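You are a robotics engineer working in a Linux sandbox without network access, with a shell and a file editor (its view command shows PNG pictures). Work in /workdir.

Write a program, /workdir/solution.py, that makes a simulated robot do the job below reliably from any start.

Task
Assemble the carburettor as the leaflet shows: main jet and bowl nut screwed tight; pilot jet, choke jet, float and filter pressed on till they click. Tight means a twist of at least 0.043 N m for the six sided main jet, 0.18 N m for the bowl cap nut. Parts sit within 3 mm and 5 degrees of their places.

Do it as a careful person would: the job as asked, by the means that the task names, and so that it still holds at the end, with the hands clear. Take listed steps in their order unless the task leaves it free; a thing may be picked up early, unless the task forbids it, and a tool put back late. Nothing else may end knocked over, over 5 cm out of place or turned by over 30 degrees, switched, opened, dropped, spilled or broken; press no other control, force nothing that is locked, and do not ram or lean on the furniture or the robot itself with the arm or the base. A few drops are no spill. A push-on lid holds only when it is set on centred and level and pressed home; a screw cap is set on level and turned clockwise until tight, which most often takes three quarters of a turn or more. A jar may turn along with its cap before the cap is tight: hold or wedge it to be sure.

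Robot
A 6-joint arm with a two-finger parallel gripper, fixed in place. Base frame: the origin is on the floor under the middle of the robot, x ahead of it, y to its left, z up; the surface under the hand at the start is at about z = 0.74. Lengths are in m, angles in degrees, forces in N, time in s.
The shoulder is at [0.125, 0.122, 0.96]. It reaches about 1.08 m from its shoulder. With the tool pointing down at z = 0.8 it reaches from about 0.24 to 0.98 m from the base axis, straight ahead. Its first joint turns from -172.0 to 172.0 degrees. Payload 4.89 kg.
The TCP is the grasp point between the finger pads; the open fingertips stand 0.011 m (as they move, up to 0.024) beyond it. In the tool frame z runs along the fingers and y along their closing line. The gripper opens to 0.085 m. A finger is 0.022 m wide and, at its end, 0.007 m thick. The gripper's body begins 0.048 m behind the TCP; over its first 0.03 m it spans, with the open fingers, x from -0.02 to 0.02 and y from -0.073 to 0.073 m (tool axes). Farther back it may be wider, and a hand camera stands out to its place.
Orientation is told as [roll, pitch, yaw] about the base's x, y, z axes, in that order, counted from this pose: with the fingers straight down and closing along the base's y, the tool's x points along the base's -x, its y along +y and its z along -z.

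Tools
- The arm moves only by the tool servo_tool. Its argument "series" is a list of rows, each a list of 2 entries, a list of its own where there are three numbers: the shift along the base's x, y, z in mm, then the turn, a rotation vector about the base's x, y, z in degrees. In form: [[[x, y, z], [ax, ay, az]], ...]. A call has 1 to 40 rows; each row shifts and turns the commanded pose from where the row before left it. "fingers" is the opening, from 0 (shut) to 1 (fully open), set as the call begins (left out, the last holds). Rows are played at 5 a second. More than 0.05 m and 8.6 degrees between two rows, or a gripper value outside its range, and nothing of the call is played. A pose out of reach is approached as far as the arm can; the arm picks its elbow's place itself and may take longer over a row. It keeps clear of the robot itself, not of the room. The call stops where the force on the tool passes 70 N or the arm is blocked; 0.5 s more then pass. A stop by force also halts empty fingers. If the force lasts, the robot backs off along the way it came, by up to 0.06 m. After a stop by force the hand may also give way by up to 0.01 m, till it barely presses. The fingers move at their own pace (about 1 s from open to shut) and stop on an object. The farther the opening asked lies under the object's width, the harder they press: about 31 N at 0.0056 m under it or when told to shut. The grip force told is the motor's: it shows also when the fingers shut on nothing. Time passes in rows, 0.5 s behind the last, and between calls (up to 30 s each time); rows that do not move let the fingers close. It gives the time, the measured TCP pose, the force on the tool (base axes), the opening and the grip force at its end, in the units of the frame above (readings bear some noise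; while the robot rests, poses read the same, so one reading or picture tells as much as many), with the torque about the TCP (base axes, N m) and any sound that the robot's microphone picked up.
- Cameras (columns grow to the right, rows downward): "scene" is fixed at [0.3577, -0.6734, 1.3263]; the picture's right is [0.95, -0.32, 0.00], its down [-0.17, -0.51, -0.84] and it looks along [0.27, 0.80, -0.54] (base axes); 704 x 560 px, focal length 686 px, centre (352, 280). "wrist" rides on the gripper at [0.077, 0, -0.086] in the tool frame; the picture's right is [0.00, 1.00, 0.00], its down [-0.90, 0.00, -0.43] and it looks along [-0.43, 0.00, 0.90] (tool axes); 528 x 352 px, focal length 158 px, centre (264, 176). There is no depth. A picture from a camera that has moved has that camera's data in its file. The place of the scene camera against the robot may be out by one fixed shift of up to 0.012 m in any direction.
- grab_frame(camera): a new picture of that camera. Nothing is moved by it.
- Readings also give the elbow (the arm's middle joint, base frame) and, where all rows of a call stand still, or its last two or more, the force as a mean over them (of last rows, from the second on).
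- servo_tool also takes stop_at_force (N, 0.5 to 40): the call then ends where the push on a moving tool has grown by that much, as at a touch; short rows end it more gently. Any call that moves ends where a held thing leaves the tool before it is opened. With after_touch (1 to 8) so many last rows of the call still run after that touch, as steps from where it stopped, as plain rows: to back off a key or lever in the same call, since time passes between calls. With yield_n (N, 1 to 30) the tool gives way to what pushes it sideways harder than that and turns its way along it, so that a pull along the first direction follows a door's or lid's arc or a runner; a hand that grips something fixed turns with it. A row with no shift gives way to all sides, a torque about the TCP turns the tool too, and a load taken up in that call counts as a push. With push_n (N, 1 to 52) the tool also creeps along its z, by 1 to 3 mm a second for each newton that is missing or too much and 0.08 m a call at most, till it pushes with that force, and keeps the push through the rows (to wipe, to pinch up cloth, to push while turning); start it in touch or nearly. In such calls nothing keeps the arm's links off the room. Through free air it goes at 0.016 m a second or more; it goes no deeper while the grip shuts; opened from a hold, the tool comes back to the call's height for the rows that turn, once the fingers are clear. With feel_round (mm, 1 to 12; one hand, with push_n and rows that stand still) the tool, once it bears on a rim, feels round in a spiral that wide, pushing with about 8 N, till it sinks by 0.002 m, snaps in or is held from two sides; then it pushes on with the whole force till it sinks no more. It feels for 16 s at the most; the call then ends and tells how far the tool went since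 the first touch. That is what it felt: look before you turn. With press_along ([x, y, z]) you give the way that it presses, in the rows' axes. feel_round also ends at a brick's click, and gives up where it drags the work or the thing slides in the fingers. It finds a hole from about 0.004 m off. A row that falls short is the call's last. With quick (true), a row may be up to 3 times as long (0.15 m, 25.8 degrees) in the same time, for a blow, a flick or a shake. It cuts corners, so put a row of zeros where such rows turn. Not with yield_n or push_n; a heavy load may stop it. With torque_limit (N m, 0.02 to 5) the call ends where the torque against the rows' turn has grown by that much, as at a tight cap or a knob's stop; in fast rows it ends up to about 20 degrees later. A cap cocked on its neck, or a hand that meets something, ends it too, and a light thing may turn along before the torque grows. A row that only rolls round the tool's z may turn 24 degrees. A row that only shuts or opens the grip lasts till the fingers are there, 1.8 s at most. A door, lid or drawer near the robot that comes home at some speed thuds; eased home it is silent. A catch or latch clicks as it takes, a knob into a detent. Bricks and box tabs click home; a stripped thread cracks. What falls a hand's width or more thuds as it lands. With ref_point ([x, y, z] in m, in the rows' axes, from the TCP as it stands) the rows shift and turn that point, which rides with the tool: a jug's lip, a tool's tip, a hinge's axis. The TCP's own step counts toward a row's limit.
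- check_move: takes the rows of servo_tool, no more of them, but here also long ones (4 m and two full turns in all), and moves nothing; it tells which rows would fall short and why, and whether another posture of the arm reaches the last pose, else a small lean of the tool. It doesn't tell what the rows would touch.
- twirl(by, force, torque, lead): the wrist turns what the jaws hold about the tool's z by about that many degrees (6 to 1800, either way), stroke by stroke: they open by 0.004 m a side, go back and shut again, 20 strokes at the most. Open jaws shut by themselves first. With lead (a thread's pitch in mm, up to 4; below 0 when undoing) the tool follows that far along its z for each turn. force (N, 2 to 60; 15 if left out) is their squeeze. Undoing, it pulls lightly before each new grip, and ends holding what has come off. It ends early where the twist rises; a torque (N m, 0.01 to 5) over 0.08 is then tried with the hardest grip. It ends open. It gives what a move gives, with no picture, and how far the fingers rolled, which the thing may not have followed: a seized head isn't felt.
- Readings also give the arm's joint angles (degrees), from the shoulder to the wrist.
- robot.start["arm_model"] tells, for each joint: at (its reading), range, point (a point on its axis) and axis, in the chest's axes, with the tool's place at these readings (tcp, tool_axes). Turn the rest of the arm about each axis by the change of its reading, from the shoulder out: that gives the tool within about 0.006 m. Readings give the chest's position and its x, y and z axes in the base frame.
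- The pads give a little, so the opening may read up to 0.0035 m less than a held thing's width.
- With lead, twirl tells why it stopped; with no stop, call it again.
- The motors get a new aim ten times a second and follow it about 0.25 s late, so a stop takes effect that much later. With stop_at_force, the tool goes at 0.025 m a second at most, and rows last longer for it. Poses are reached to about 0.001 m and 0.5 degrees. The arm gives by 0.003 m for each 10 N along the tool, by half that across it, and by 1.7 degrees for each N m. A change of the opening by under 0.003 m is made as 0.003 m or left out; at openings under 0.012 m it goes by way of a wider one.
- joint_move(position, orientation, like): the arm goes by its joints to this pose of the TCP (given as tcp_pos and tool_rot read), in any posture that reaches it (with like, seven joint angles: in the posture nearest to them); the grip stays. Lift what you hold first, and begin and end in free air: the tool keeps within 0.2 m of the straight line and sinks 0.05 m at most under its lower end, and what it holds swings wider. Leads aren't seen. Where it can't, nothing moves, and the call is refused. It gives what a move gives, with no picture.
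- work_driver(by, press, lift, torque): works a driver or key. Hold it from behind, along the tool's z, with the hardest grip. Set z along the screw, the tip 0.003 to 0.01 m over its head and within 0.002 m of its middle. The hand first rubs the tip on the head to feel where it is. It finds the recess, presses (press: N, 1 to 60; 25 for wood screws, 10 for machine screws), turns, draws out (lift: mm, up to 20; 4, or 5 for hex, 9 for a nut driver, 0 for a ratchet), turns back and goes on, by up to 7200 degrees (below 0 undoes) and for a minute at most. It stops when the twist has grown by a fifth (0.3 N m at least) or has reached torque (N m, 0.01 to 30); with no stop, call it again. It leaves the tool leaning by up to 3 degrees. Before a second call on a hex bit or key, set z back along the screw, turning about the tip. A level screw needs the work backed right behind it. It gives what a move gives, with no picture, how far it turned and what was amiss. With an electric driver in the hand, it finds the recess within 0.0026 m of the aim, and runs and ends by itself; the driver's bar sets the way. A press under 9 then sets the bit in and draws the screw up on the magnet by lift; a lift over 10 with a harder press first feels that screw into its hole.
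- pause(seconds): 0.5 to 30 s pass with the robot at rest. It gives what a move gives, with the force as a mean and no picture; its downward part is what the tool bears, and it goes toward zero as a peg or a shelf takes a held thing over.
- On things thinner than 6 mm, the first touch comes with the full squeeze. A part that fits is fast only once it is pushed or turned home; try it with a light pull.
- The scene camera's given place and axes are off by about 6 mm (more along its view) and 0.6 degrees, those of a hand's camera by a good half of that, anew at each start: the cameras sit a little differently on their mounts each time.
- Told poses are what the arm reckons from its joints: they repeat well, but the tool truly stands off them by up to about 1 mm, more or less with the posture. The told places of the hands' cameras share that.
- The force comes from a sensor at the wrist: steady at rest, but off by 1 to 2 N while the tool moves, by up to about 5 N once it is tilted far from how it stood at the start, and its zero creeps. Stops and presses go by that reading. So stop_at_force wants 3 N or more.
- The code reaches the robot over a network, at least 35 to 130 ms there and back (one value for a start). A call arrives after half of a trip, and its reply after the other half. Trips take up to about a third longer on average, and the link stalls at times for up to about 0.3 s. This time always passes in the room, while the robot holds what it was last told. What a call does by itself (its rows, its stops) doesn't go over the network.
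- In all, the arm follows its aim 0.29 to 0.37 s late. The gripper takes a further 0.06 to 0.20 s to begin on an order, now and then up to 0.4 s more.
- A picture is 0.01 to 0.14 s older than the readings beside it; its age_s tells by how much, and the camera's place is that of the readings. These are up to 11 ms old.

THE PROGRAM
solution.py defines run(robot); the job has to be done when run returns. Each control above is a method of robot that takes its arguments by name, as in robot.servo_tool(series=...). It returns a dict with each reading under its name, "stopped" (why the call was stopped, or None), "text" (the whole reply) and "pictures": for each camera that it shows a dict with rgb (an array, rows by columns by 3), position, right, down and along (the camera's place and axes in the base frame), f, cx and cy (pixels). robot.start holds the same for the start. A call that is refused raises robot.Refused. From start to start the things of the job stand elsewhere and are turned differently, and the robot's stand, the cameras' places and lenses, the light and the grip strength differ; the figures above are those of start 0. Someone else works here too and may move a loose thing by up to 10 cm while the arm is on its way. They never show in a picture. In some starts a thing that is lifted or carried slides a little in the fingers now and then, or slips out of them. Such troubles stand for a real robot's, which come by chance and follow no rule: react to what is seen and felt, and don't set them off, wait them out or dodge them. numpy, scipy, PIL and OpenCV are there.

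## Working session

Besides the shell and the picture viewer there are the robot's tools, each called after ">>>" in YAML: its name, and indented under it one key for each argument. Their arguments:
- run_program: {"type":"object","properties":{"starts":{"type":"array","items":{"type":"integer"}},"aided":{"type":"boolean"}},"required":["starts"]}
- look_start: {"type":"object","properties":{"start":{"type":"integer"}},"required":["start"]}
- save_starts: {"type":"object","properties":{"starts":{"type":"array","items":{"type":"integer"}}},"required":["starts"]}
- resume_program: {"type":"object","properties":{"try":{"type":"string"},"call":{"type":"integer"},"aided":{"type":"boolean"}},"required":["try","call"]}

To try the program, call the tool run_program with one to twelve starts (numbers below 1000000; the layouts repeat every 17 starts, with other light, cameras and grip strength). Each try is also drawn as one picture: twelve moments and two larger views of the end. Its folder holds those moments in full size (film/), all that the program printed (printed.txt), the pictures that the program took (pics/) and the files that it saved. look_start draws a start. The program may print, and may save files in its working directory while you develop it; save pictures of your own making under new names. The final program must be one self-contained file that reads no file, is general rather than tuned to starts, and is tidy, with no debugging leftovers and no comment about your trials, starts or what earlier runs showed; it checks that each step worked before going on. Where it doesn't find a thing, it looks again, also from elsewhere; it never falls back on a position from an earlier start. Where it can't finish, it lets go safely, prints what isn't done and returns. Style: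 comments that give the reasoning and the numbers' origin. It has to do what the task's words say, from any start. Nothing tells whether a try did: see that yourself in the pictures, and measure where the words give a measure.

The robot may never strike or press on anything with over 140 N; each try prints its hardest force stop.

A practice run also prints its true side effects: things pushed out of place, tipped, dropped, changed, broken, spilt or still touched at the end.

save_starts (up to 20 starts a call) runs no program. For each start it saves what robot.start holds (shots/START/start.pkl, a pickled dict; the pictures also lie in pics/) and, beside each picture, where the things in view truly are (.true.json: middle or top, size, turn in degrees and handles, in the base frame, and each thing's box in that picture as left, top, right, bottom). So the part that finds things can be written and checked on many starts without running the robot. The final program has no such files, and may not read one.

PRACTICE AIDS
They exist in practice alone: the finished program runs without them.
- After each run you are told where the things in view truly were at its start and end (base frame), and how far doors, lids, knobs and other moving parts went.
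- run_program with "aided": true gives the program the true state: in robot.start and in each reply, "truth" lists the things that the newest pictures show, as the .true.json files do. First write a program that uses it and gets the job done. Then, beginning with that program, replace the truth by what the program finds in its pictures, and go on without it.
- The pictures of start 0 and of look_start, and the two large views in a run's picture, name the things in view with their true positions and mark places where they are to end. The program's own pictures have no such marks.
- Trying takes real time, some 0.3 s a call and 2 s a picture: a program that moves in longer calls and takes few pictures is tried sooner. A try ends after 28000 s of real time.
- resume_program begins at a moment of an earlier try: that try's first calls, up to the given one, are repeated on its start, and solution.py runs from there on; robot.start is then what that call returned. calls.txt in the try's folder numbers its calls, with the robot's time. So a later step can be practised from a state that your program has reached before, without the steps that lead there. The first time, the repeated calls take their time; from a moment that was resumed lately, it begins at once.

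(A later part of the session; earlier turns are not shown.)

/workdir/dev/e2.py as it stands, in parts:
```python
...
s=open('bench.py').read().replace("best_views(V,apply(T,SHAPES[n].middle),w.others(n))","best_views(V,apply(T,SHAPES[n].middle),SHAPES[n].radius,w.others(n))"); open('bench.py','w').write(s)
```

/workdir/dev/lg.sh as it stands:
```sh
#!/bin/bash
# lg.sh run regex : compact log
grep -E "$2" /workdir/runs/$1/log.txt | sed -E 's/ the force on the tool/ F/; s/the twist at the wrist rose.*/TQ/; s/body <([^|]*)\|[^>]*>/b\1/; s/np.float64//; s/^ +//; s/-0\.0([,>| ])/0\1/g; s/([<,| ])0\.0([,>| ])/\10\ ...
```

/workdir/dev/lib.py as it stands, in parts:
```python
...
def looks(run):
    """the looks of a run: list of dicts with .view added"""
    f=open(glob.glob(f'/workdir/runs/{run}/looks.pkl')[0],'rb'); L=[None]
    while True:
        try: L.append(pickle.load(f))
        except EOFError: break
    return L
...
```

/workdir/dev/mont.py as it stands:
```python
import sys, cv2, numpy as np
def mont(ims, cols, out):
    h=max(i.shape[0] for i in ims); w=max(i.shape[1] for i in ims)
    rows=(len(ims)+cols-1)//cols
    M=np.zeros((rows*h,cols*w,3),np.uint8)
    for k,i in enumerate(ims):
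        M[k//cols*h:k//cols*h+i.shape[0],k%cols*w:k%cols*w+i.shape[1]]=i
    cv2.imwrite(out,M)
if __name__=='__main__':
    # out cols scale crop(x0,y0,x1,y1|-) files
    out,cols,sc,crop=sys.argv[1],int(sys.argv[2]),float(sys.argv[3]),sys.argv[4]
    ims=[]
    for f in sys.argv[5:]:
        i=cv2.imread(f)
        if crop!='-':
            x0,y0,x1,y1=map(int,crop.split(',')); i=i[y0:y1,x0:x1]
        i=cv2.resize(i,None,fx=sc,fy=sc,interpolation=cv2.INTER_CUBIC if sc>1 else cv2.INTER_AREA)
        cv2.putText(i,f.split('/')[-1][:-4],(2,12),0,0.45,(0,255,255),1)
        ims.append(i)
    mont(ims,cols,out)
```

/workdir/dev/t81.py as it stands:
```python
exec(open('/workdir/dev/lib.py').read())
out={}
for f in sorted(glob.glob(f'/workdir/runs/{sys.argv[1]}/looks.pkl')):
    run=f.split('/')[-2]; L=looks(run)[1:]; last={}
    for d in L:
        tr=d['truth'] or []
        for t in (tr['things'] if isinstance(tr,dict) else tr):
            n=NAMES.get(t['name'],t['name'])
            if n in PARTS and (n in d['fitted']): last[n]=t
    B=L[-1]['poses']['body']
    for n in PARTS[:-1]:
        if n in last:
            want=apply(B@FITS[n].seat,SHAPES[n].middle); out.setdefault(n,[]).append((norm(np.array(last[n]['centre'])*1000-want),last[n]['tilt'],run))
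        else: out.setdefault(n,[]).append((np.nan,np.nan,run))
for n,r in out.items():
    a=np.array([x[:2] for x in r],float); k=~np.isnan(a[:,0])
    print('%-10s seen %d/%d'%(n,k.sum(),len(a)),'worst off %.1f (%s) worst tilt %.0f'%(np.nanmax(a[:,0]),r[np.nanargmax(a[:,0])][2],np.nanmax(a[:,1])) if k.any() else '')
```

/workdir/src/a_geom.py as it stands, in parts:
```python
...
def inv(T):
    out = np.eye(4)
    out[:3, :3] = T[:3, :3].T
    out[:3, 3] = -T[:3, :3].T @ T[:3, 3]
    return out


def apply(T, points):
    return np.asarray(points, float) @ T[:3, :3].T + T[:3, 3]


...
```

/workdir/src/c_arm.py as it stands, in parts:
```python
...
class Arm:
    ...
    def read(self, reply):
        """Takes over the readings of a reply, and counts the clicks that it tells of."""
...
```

```bash
cd /workdir && cat > dev/t82.py <<'E'
exec(open('/workdir/dev/lib.py').read())
for f in sorted(glob.glob(f'/workdir/runs/{sys.argv[1]}/looks.pkl')):
    run=f.split('/')[-2]; L=looks(run)[1:]; s=[]; B=L[-1]['poses']['body']
    for d in L:
        tr=d['truth'] or []
        for t in (tr['things'] if isinstance(tr,dict) else tr):
            if t['name']=='float needle' and 'needle' in d['fitted']:
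                e=(len(d['fitted']),int(t['tilt']))
                if not s or s[-1]!=e: s.append(e)
                c=apply(inv(B),np.array(t['centre'])*1000)
    if s and (max(x[1] for x in s)>=int(sys.argv[2])): print(run,s,c.round(1))
E
python3 dev/t82.py '06[34]_*' 0; echo; python3 dev/t82.py '05[2-7]_*' 3; grep -n "FITS = " -B12 -A22 src/h_plan.py
```

```text
063_start164 [(3, 0)] [15.9 -0.2 91.2]
063_start165 [(3, 0), (4, 0), (5, 0), (6, 0), (7, 0), (8, 0), (9, 0), (10, 0)] [16.1 -0.6 91.8]
063_start167 [(3, 8), (4, 8), (5, 8), (6, 8), (7, 8), (8, 8), (9, 8), (10, 8)] [15.9  0.9 91.9]
063_start168 [(3, 0), (4, 0), (5, 0), (6, 0), (7, 0), (8, 0), (9, 0), (10, 0)] [15.6  0.6 91.9]
063_start169 [(3, 0), (4, 0), (5, 0), (6, 0), (7, 0), (8, 0), (9, 0), (10, 0)] [15.9 -0.1 91.8]
063_start170 [(3, 0), (4, 0), (5, 0), (6, 0), (7, 0), (8, 0), (9, 0), (10, 0)] [15.8 -0.6 91.9]
063_start178 [(3, 0), (4, 0)] [16.1  0.2 92. ]
064_start171 [(3, 0), (4, 0), (5, 0), (6, 0), (7, 0), (8, 0), (9, 0), (10, 0)] [15.6  0.1 91.1]
064_start172 [(3, 0), (4, 0), (5, 0), (6, 0), (7, 0), (8, 0), (9, 0), (10, 0)] [16.2  0.5 91.9]
064_start173 [(3, 0), (4, 0), (5, 0), (6, 0), (7, 0), (8, 0), (9, 0), (10, 0)] [16.5  0.9 91.8]
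064_start174 [(3, 0)] [15.7  1.1 91.7]
064_start175 [(3, 0)] [16.2 -0.5 91.3]
064_start176 [(3, 6), (4, 6), (5, 6), (6, 6), (7, 6), (8, 6), (9, 6), (10, 6)] [16.5  0.  91.5]
064_start181 [(3, 0), (4, 0), (5, 0), (6, 0), (7, 0), (8, 0), (9, 0), (10, 0)] [16.  -0.7 91.1]
064_start182 [(3, 0), (4, 0), (5, 0), (6, 0), (7, 0), (8, 0), (9, 0), (10, 0)] [16.1  0.4 91.7]
064_start184 [(3, 0), (4, 0), (5, 0), (6, 0), (7, 0), (8, 0), (9, 0), (10, 0)] [16.  -0.3 90.2]
064_start185 [(3, 0), (5, 0)] [15.7  0.3 91.5]
064_start186 [(3, 0), (4, 0), (5, 0), (6, 0), (7, 0), (8, 0), (9, 0), (10, 0)] [15.5 -0.6 91.2]

053_start120 [(4, 10)] [16.5  0.8 91.4]
054_start136 [(3, 9), (4, 9)] [16.1  0.5 92.2]
056_start140 [(3, 10), (4, 10), (5, 10), (6, 10), (7, 10), (8, 10), (9, 10), (10, 10)] [15.3  1.  91.5]
056_start142 [(3, 6), (5, 6)] [16.6  0.7 92. ]
056_start144 [(3, 7), (4, 7), (5, 7), (6, 7), (7, 7), (8, 7), (9, 7), (10, 7)] [16.3  0.3 91.6]
056_start146 [(3, 8), (4, 8), (5, 8), (6, 8), (7, 8), (8, 8), (9, 8), (10, 8)] [15.9 -0.4 91.1]
057_start153 [(3, 9), (4, 9), (5, 9), (6, 9), (7, 9), (8, 9), (9, 9), (10, 9)] [15.6  1.5 91. ]
057_start156 [(3, 9), (4, 9), (5, 9), (6, 9), (7, 9), (8, 9), (9, 9), (10, 9)] [15.7 -0.5 91.6]
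057_start159 [(5, 9)] [16.9 -0.  91.9]
057_start161 [(3, 6), (4, 6), (5, 6), (6, 6), (7, 6), (6, 6)] [15.3 -0.1 91.3]
72-    """A part's place in the body's frame and how to get it there. Heights count from the seat."""
73-    seat: np.ndarray  # its pose when it's home
74-    turn: int         # the step in which it may be turned about its axis there (360: one way only)
75-    entry: float      # from this height on it can touch the body
76-    inside: float     # at this height it's surely past the rim
77-    release: float    # the hand takes it at least this deep
78-    push: float       # the force that takes it past the rim (N)
79-    grasps: list
80-
81-
82-# The heights follow from the sizes of the parts and their sockets. Loose fits are offered with the least
83-# push that the sensor can tell; close ones with enough to make their chamfers centre them.
84:FITS = {
85-    'choke jet': Fit(shift(-21, -13, 84.5), 15, 8.5, 4.8, 3.2, 10, lying_grasps(9.8, 15, 4.4) + grasps(9.8, 11)),
86-    'pilot jet': Fit(shift(-21, 13, 84.5), 15, 8.2, 4.8, 3.2, 10, lying_grasps(7.8, 15, 3.4) + grasps(7.8, 11)),
87-    'needle': Fit(shift(16, 0, 83.3), 15, 8.7, 6.2, 4.7, 3.5,
88-                  grasps(5, 10, along=-5) + grasps(5, 10, along=-7.5) + lying_grasps(5, 12.5, 2.1)),
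89-    'tube': Fit(shift(0, 0, 92.4), 15, 25.6, 14, 10, 8, grasps(11, 23.5) + lying_grasps(11, 29, 5)),
90-    'main jet': Fit(shift(0, 0, 120.1), 15, 4.7, 4.2, 2.6, 5, lying_grasps(10.3, 9.5, 4) + grasps(9, 5, spin=90)),
91-    'float': Fit(shift(6.9, 0, 88.2) @ turn(z=-90), 360, 6, 2.4, 0, 6, grasps(46, 4, 1, spin=90)),
92-    'gasket': Fit(shift(0, 0, 80) @ turn(z=90), 180, 4, 3.2, 1, 3, flat_grasps(68) + flat_grasps(60.2, 90)),
93-    'bowl': Fit(shift(0, 0, 81.5) @ turn(z=90), 180, 52, 7, 0, 8,
94-                grasps(58.2, 12, spin=90) + grasps(66.4, 12) + grasps(58.2, 20, spin=90) + grasps(66.4, 20)),
95-    'washer': Fit(shift(0, 0, 112.5), 15, 21, 4.9, 3.2, 3.5, flat_grasps(24.2)),
96-    'nut': Fit(shift(0, 0, 114), 15, 19, 13, 0, 6, grasps(22, 6, spin=90) + grasps(22, 12, spin=90)
97-               + grasps(25.4, 17, -9, 45, -11)),
98-    'filter': Fit(shift(26.1, -50.5, 73.8), 15, 11.7, 5, 0, 10, lying_grasps(22, 29, 9.5) + grasps(22, 25)),
99-}
100-# Width across the flats, height of the fingertips over the part's lower end, how much higher it stands
101-# when it's put on, the squeeze (N), the twist (N m: 1.4 times the least that is asked) and the pitch.
102-THREADS = {'main jet': (9, 6.3, 2.4, 20, 0.06, 0.8), 'nut': (22, 6, 3.8, 25, 0.25, 1.0)}
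103-
104-
105-@cache
106-def turns(step):
```

```bash
cd /workdir
sed -n 1,70p src/h_plan.py; sed -n 105,200p src/h_plan.py; cat src/d_hand.py | sed -n 1,60p
```

```text
# ---------------------------------------------------------------------------
# How each part is held and where it goes.
# ---------------------------------------------------------------------------

def grasps(width, z, x=0.0, tilt=0.0, along=0.0, spin=0.0):
    """A grasp with the camera on either side, as (tool pose in the part's frame, width).

    The fingers close along the part's y, after a spin about its axis. They come from its top,
    or tilted from there toward its x. The point `along` mm from the middle of the pads' tip
    edge is at (x, z) of the part.
    """
    G = turn(z=spin) @ shift(x, 0, z) @ turn(y=tilt) @ shift(-along, 0, fingertip(width)) @ DOWN
    return [(G, width), (G @ turn(z=180), width)]


def lying_grasps(width, z, depth):
    """Grasps of a lying part round the point z of its axis, reaching `depth` below the axis.

    They take it in the corner of the pads, with the hand tilted, so that the same tilt the
    other way stands it upright.
    """
    found = []
    for tilt in (45, 38, 52, 32, 62):
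        slope = np.tan(np.radians(tilt))
        found += grasps(width, z + np.clip(depth * (slope - 1 / slope) / 2, -4, 4), -depth, tilt, -11)
    return found


def flat_grasps(width, spin=0):
    """Grasps of a thin, flat part by its edge.

    The pads' tips are bevelled by 2 mm, so upright they have to reach under the part. Where it lies
    flat on something, only their corners get hold of it.
    """
    return (grasps(width, -3, spin=spin) + grasps(width, 0, tilt=45, along=11, spin=spin)
            + grasps(width, 0, tilt=32, along=11, spin=spin))


def pinches(name, pose):
    """Grasps from all sides that only serve to lay a part elsewhere, as (drawback, grasp, width).

    Pinched askew or off its middle, the part turns in the fingers: that is the drawback.
    """
    shape = SHAPES[name]
    skin, middle = apply(pose, np.vstack([SKINS[name], shape.points])), apply(pose, shape.middle)
    low, height = skin[:, 2].min(), np.ptp(skin[:, 2])
    lying = abs(pose[2, 2]) < 0.5
    axis = heading(pose[:3, 2] if lying else pose[:3, 0])
    square = 90 if lying else min(SAME_AFTER.get(name, 15), 90)
    for yaw in range(0, 360, 15):
        frame = shift(*middle[:2], low + 0.3 + 0.2 * max(height - 10, 0)) @ turn(z=axis + yaw)
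        reach = apply(inv(frame), skin)[:, 0].max()
        askew = abs(wrap(yaw - 90, square)) / 45 + 0.3 * (lying and abs(wrap(yaw, 180)) > 45)
        for tilt, step in product((0, -25, 25, -45, 45), np.linspace(-1, 1, 7)):
            # The pads' lowest point, which is a corner if they are tilted, moves along the part.
            along = step * (min(reach, 11) if tilt else 0.5 * reach + 7)
            tips = frame @ shift(along) @ turn(y=tilt) @ shift(-11 * np.sign(tilt))
            x, y, z = apply(inv(tips), skin).T
            covered, firm = y[(np.abs(x) < 11) & (z > 0)], (np.abs(x) < 9.5) & (z > 2.5)
            # The flat of the pads has to meet the part before their bevel does, and the palm must clear it.
            if firm.any() and np.ptp(y[firm]) > max(np.ptp(covered) - 0.3, 0.6 * np.ptp(y)) and z.max() < 58:
                width = np.ptp(covered)
                off = norm(apply(inv(tips), middle)[::2] - (x[firm].mean(), z[firm].mean())) / shape.radius
                if width < FULL_OPENING - 10:
                    G = inv(pose) @ tips @ shift(y=covered.min() + width / 2) @ grasps(width, 0)[0][0]
                    yield askew + off + 0.02 * abs(along) + 0.01 * abs(tilt), G, width


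@cache
def turns(step):
    """All turns about z in steps of this angle."""
    return [turn(z=angle) for angle in range(0, 360, step)]


def usable(T, slant=0.2):
    """The fingers close about level, and the hand leans less than the 63 degrees at which it meets the table."""
    return abs(T[2, 1]) < slant and -T[2, 2] > 0.45


def rollovers(name, pose):
    """How often the part has to be rolled onto another side before one of its own grasps takes it to its seat."""
    return int(pose[2, 2] < -0.8) + int(pose[2, 2] < 0.5 and name in ('needle', 'float', 'bowl'))


def can_lay(name, rest, G, width):
    """Whether a hand that holds the part so can lay it in this way on a bare table."""
    pad = box(*hand_boxes(width)[0, :6])
    return any(usable(T) and apply(T, pad)[:, 2].min() > -0.8
               for T in (rest @ S @ G for S in turns(SAME_AFTER.get(name, 15))))


def room_to_grasp(room, T, width, floor, spares=(10, 6), wanted=0.5, aside=(0, 0)):
    """The room on the way down to a part, and the opening that gives it."""
    best = -np.inf, None
    for spare in spares:
        # The gap between the fingers and the part counts as room too.
        least = min(room.from_above(T, (width, width + spare), wanted, floor, aside), spare / 2 - 0.5)
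        if least > best[0]:
            best = least, width + spare
        if least > 2.5:
            break
    return best


def ways_to_pick(name, pose, G, width, room):
    """[(room, part pose, opening), ...] for a grasp, the best first. The poses differ by the part's symmetry."""
    ways = []
    for P in (pose @ S for S in turns(SAME_AFTER.get(name, 15))):
        # A part that isn't round has to be taken as it leans.
        if usable(P @ G, 0.45 if name in SAME_AFTER else 0.2):
            least, opening = room_to_grasp(room, P @ G, width, underside(name, pose))
            # Of equal ones, that with the last joint nearest to the middle of its range is best.
            ways.append((least - 0.003 * abs(room.arm.posture(P @ G)[1]), P, opening))
    return sorted(ways, key=lambda way: -way[0])


def ways_to_fit(name, body, G, width, room):
    """[(room, seat pose, height over the seat at which to let go), ...] for a grasp, the best first."""
    fit, ways = FITS[name], []
    for S in (body @ fit.seat @ S for S in turns(fit.turn)):
        T = S @ G
        if usable(T):
            for height in sorted({0, fit.release / 2, fit.release}):
                least = min(room.from_above(raised(T, height), (width, width + 5), -1), 4)
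                ways.append((least - 0.004 * abs(room.arm.posture(T)[1]) - 0.3 * height / fit.inside, S, height))
                if least > 1.5 or least < -8:
                    break
    return sorted(ways, key=lambda way: -way[0])


NUDGE = 9.0  # mm from the tower to where a part on the deck can be pinched


class Planner:
    """Chooses among a part's grasps by the room that the hand has where it lies and at its seat."""

    EASY = 1.0   # mm of room that are worth no detour

    def __init__(self, name, body, room):
        self.name, self.body, self.room = name, body, room
        self.fittings = {}

    def picks(self, pose):
        """All ways to pick the part up, as (merit, (grasp, width, part pose, opening[, way in]))."""
        name = self.name
        for G, width in FITS[name].grasps:
            for least, P, opening in ways_to_pick(name, pose, G, width, self.room)[:1]:
                if least > 0:
                    yield min(least, 2.5), (G, width, P, opening)
        for drawback, G, width in pinches(name, pose) if name not in SET_OUT_AT else ():
            # Under the body's overhang, the fingers come in from outside, in the plane of their pads.
            out, side = (pose - self.body)[:3, 3], np.cross((pose @ G)[:3, 1], (0, 0, 1))[:2]
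            for reach in (0, 30) if norm(out[:2]) < 90 and out[2] < 40 else (0,):
                aside = reach * np.sign(side @ out[:2]) * side
                least, opening = room_to_grasp(self.room, pose @ G, width, underside(name, pose),
                                               (10, 6, 4), -0.5, aside)
                if least > -0.5:
                    yield min(least, 2.6) - drawback - 0.01 * reach, (G, width, pose, opening, aside)

    def moves(self, pose):
        """[(pick, way of resting), ...] to lay the part anew, those that leave the least to do first."""
        name, rests = self.name, RESTS[self.name]
        # A small part on its head is leant over by 60 degrees: let go, it topples.
        if pose[2, 2] < -0.8 and name not in ('float', 'bowl'):


# ---------------------------------------------------------------------------
# Room for the hand.
# ---------------------------------------------------------------------------

def hand_boxes(opening):
    """Boxes round the hand in the tool frame: (x0, x1, y0, y1, z0, z1, wanted gap).

    The sizes are those told of the gripper and its camera, and the rest as the cameras show them.
    With a pair of openings, the boxes hold the fingers all the way between the two.
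    """
    face, wide = np.min(opening) / 2, np.max(opening) / 2
    tip, short = fingertip(2 * face), fingertip(2 * wide)
    finger = [(-11, 11, face, wide + 7, short - 38, tip, 0.0),               # pad
              (-7.5, 7.5, face, wide + 13.5, short - 40, tip - 6, 0.0),      # its backing
              (-14, 14, face, wide + 32, short - 66, tip - 39, 1.0),         # knuckle
              (-20, 20, 0, max(wide + 32, 62), -100, tip - 62, 2.0)]         # links
    return np.array(finger + [(x0, x1, -y1, -y0, z0, z1, gap) for x0, x1, y0, y1, z0, z1, gap in finger]
                    + [(-40, 40, -40, 40, -200, -75, 3.0),               # gripper body and flange
                       (-56, -35, -18, 18, -122, -84, 3.0),              # its plug
                       (35, 75, -10, 10, -132, -100, 3.0),               # camera stalk
                       (70, 88, -14, 14, -118, -84, 3.0),                # camera
                       (65, 99, -14, 14, -108, -88, 3.0)], float)


WRIST_RADIUS = 85.0   # holds each wrist joint's housing, with a gap

# Spacing of the points that stand for a thing, and the gap to keep from it.
# The leaflet stands loose and is placed least exactly.
OBSTACLES = {'leaflet': (9.0, 12.0), 'other leaflet': (9.0, 12.0),
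             'fuse block': (6.0, 5.0), 'jet block': (4.0, 1.0),
             'ribbed board': (3.0, 1.0), 'peg block': (3.0, 1.0), 'bowl': (3.0, 0.5), 'body': (2.5, 0.0)}
SKINS = {name: shape.skin(OBSTACLES.get(name, (2.0,))[0]) for name, shape in SHAPES.items()}


class Room:
    """Tells the room round the hand (mm, 15 at most) among things at the given poses.

    A plan keeps a reserve from the arm's limits, for what a last look may change in it.
    """

    def __init__(self, arm, table, poses, failed=(), reserve=6):
        self.arm, self.table, self.failed, self.reserve = arm, table, failed, reserve
        self.clouds = [apply(pose, SKINS[name]) for name, pose in poses.items()]
        self.gaps = [OBSTACLES.get(name, (0, 0.5))[1] for name in poses]
        self.middles = np.array([apply(pose, SHAPES[name].middle) for name, pose in poses.items()]).reshape(-1, 3)
        self.radii = np.array([SHAPES[name].radius for name in poses])

    def __call__(self, T, opening, load=None, floor=np.inf):
        """`load`: corners of a held part in the tool frame. `floor`: a level that the fingers may touch."""
        _, roll, stretch, joints = self.arm.posture(T)
        # The last joint ends near 170 degrees, and the elbow can't be quite straight. Nearer than 194 mm
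        # to the first joint's axis, the wrist meets the arm's own stand.
        nearest = norm(joints[:, :2] - self.arm.base[:2]).min()
        if min(168 - abs(roll), 500 * (0.982 - stretch), nearest - 194) < self.reserve:
            return -99.0
        boxes = hand_boxes(opening)
        if load is not None:
            boxes = np.vstack([boxes, np.r_[np.c_[load.min(0), load.max(0)].ravel(), 0]])
```

```bash
cd /workdir && sed -n 60,168p src/c_arm.py; cat dev/callof.sh; for r in 063_start167 064_start176 056_start140 056_start144 057_start153 064_start171 064_start172; do dev/lg.sh $r '(offer|feel|hover|plan) needle' 110; done
```

```text
        point, axis = chest + np.array(model['point']) * 1000, np.array(model['axis'])

        def across(a, b):
            return norm(np.cross(point[a] - point[b], axis[1]))

        self.base = point[0]
        self.upper_arm, self.forearm = across(1, 3), across(3, 4)
        self.side_offset = (point[6] - point[0]) @ axis[1]
        self.wrist_link = (point[5] - point[6]) @ axis[5]
        self.hand_length = (chest + np.array(model['tcp']) * 1000 - point[5]) @ axis[6]

    def read(self, reply):
        """Takes over the readings of a reply, and counts the clicks that it tells of."""
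        self.pose = shift(*np.array(reply['tcp_pos']) * 1000)
        self.pose[:3, :3] = (Rotation.from_euler('xyz', reply['tool_rot'], degrees=True).as_matrix()
                             @ DOWN[:3, :3])
        self.width = reply['gripper_width'] * 1000
        self.force = np.array(reply['contact_force'])
        self.clicks += 'snap' in str(reply.get('heard'))
        self.reply = reply
        return reply

    def posture(self, T):
        """First joint, last joint, stretch (0 to 1) and the wrist's centres for a tool pose."""
        wrist = T[:3, 3] - self.hand_length * T[:3, 2]
        out = wrist - self.base
        swing = heading(out) - np.degrees(np.arcsin(min(self.side_offset / norm(out[:2]), 1)))
        side = turn(z=swing)[:3, 1]
        link = np.cross(side, T[:3, 2])
        link /= norm(link)
        roll = np.degrees(np.arctan2(np.cross(link, T[:3, 0]) @ T[:3, 2], link @ T[:3, 0]))
        knee = wrist + self.wrist_link * link
        forearm_end = knee - self.side_offset * side
        stretch = norm(forearm_end - self.base) / (self.upper_arm + self.forearm)
        return swing, roll, stretch, np.array([wrist, knee, forearm_end])

    def between(self, A, B, step=ROW_SHIFT):
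        """Poses on the straight way from A to B, yawing round the way that the last joint allows."""
        (lean_a, yaw_a), (lean_b, yaw_b) = lean_and_yaw(A), lean_and_yaw(B)
        change = np.subtract(self.posture(B)[:2], self.posture(A)[:2])
        by_joints = change[0] - change[1]
        yaw = by_joints + wrap(yaw_b - yaw_a - by_joints)
        way, lean = B[:3, 3] - A[:3, 3], lean_b - lean_a
        n = int(max(norm(way) / step, (abs(yaw) + norm(lean)) / ROW_TURN)) + 1
        return [shift(*A[:3, 3] + s * way) @ turn(*lean_a + s * lean) @ turn(z=yaw_a + s * yaw) @ DOWN
                for s in np.arange(1, n + 1) / n]

    def rows(self, poses):
        """servo_tool's rows from the present aim through these poses."""
        return [[(B[:3, 3] - A[:3, 3]).tolist(), rotvec(B @ inv(A)).tolist()]
                for A, B in zip([self.aim] + poses, poses)]

    def servo(self, rows, **options):
        return self.read(self.robot.servo_tool(series=rows, fingers=self.opening / FULL_OPENING, **options))

    def lag(self, T):
        """How much farther the tool is from T than its load explains, at twice the told give of 0.3 mm a newton."""
        return max(norm((T - self.pose)[:3, 3]), norm(rotvec(T @ inv(self.pose)))) - 0.6 * norm(self.force)

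    def move(self, *stops, step=ROW_SHIFT, rest=1, **options):
        """Goes through the stops in straight lines. Returns why it was stopped, or None."""
        poses = []
        for A, B in zip((self.aim,) + stops, stops):
            poses += self.between(A, B, step)
        poses += [poses[-1]] * rest
        for i in range(0, len(poses), ROWS):
            part = poses[i:i + ROWS]
            stopped = self.servo(self.rows(part), **options)['stopped']
            # After a long swing, the arm may need a moment more. What is left then is rounding.
            late = not stopped and self.lag(part[-1]) > 2
            if late:
                stopped = self.servo([STILL] * 5)['stopped'] or self.lag(part[-1]) > 6 and 'the arm fell short'
                log('LAG', inv(part[-1]) @ self.pose, self.force, stopped)  # DEV
            self.aim = self.pose if stopped or late else part[-1]
            if stopped and 'left the tool' in stopped:
                raise Slipped('it slipped out of the fingers')
            if stopped:
                return stopped
        return None

    def lower(self, z, force, step):
        """Goes straight down to the height z in steps of that length, or till it pushes with that force."""
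        return self.move(raised(self.aim, z - self.aim[2, 3]), step=step, stop_at_force=force)

    def grip(self, opening):
        self.opening = opening
        return self.servo([STILL])

    def settle(self, T):
        """Takes out what the pose is off by. The arm's aim goes in steps of 1 mm and 0.5 degrees,
        so half a step is left, or half its diagonal."""
        for left in (0.55, 0.55, 0.72, 0.72):
            self.aim = self.pose
            if np.abs(T - self.pose)[:3, 3].max() < left and norm(rotvec(T @ inv(self.pose))) < 1.1 * left:
                break
            self.move(T, rest=2)
        self.aim = self.pose

    def point(self, T, tip):
        """Settles at T, then leans the tool by up to 1.5 degrees till the tip (a point in the tool's
        frame) stands over its place to 0.2 mm: finer than a shift can do."""
        self.settle(T)
        for _ in range(3):
            lever = self.pose[:3, :3] @ tip
            miss = (apply(T, tip) - apply(self.pose, tip)) * (1, 1, 0)
            lean = np.degrees(np.cross(lever * (0, 0, 1), miss)) / lever[2] ** 2
            if norm(miss) < 0.2 or norm(lean) < 0.3 or norm(rotvec(turn(*lean) @ self.pose @ inv(T))) > 1.5:
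                break
            self.move(shift(*self.aim[:3, 3]) @ turn(*lean) @ shift(*-self.aim[:3, 3]) @ self.aim, rest=2)
#!/bin/bash
# callof.sh RUN picture : call number of that picture
grep grab_frame /workdir/runs/$1/calls.txt | sed -n "$2p"
207 p27 plan needle <-153.3,-34.1,0|0.0,0,0.4> ((2.3), 0) TRUE 0,-0.3,0.1 tilt 0
229 p30 hover needle b0,0.2,0 TRUE -0.1,0,0.2 tilt 1
236 p30 offer needle 0.00 0 <-0.2,0.5,5.1|0.7,0.6,0> 0,-0.2,0.3  F
249 p30 feel needle 0.58  F
210 p27 plan needle <29.4,-127.3,0|0,0.0,0.5> ((2.3), 0) TRUE 0.5,0.2,-0.2 tilt 0
233 p30 hover needle b-0.1,0.1,0.1 TRUE 0.9,-0.2,-0.8 tilt 2
237 p30 offer needle 0.00 0 <0.2,0,4.4|0,0.0,0> 0,0.1,1.5 None
250 p30 feel needle 0.30  F
223 p27 plan needle <-187.4,-57.3,0|0.0,0,0.4> ((2.3), 0) TRUE -0.2,1.3,-0.2 tilt 0
246 p30 hover needle b0.1,0.3,0 TRUE 0.2,1.9,-0.1 tilt 2
252 p30 offer needle 0.00 0 <-0.4,-0.3,3.8|0.4,0.3,0.1> -1.1,-0.4,0.6 None
267 p30 feel needle 0.30  F
192 p27 plan needle <-191.0,213.8,0|0.0,0,-0.3> ((2.4), 0) TRUE -0.1,1.1,-0.1 tilt 0
215 p30 hover needle b0.1,0,0.1 TRUE 1.0,-0.4,-0.6 tilt 1
220 p30 offer needle 0.00 0 <-0.1,-0.2,5.6|0,-0.3,0> -0.2,0.5,0.6  F
234 p30 feel needle 0.37  F
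277 p31 plan needle <-80.3,-131.9,0|0,0.0,0.9> ((2.4), 0) TRUE -0.3,1.5,-0.7 tilt 0
298 p34 hover needle b0.2,0.1,0.1 TRUE -0.3,0.3,-0.8 tilt 0
303 p34 offer needle 0.00 0 <-0.1,0.2,4.3|-0.4,0.6,0.2> 0.5,0.6,1.7 None
317 p34 feel needle 0.64  F
314 p35 plan needle <97.0,119.5,0|0,0,-0.7> ((2.3), 0) TRUE -1.2,0.4,-0.7 tilt 0
335 p38 hover needle b0,0.1,0 TRUE -0.8,0,-0.9 tilt 1
342 p38 offer needle 0.00 0 <-0.6,-0.1,3.9|-0.1,1.0,-0.3> -0.3,0.9,0.3 None
354 p38 feel needle 0.10  F
214 p31 plan needle <80.5,225.8,0|0.0,0,-0.1> ((2.3), 0) TRUE 0.4,0.2,0.2 tilt 0
236 p34 hover needle b0.0,0,0.1 TRUE -0.3,0.4,0.8 tilt 1
242 p34 offer needle 0.00 0 <0.1,0.2,4.9|0.2,0.8,0> 0,-0.6,1.5 None
255 p34 feel needle 0.15  F
```

```bash
cd /workdir && ls && wc -l src/*.py
```

```text
build.sh
dev
final.sh
pics
runs
shots
solution.py
src
start0
v
   191 src/a_geom.py
    90 src/b_models.py
   168 src/c_arm.py
    98 src/d_hand.py
   350 src/e_vision.py
   296 src/f_find.py
   344 src/g_world.py
   262 src/h_plan.py
   465 src/i_job.py
    56 src/j_dev.py
  2320 total
```

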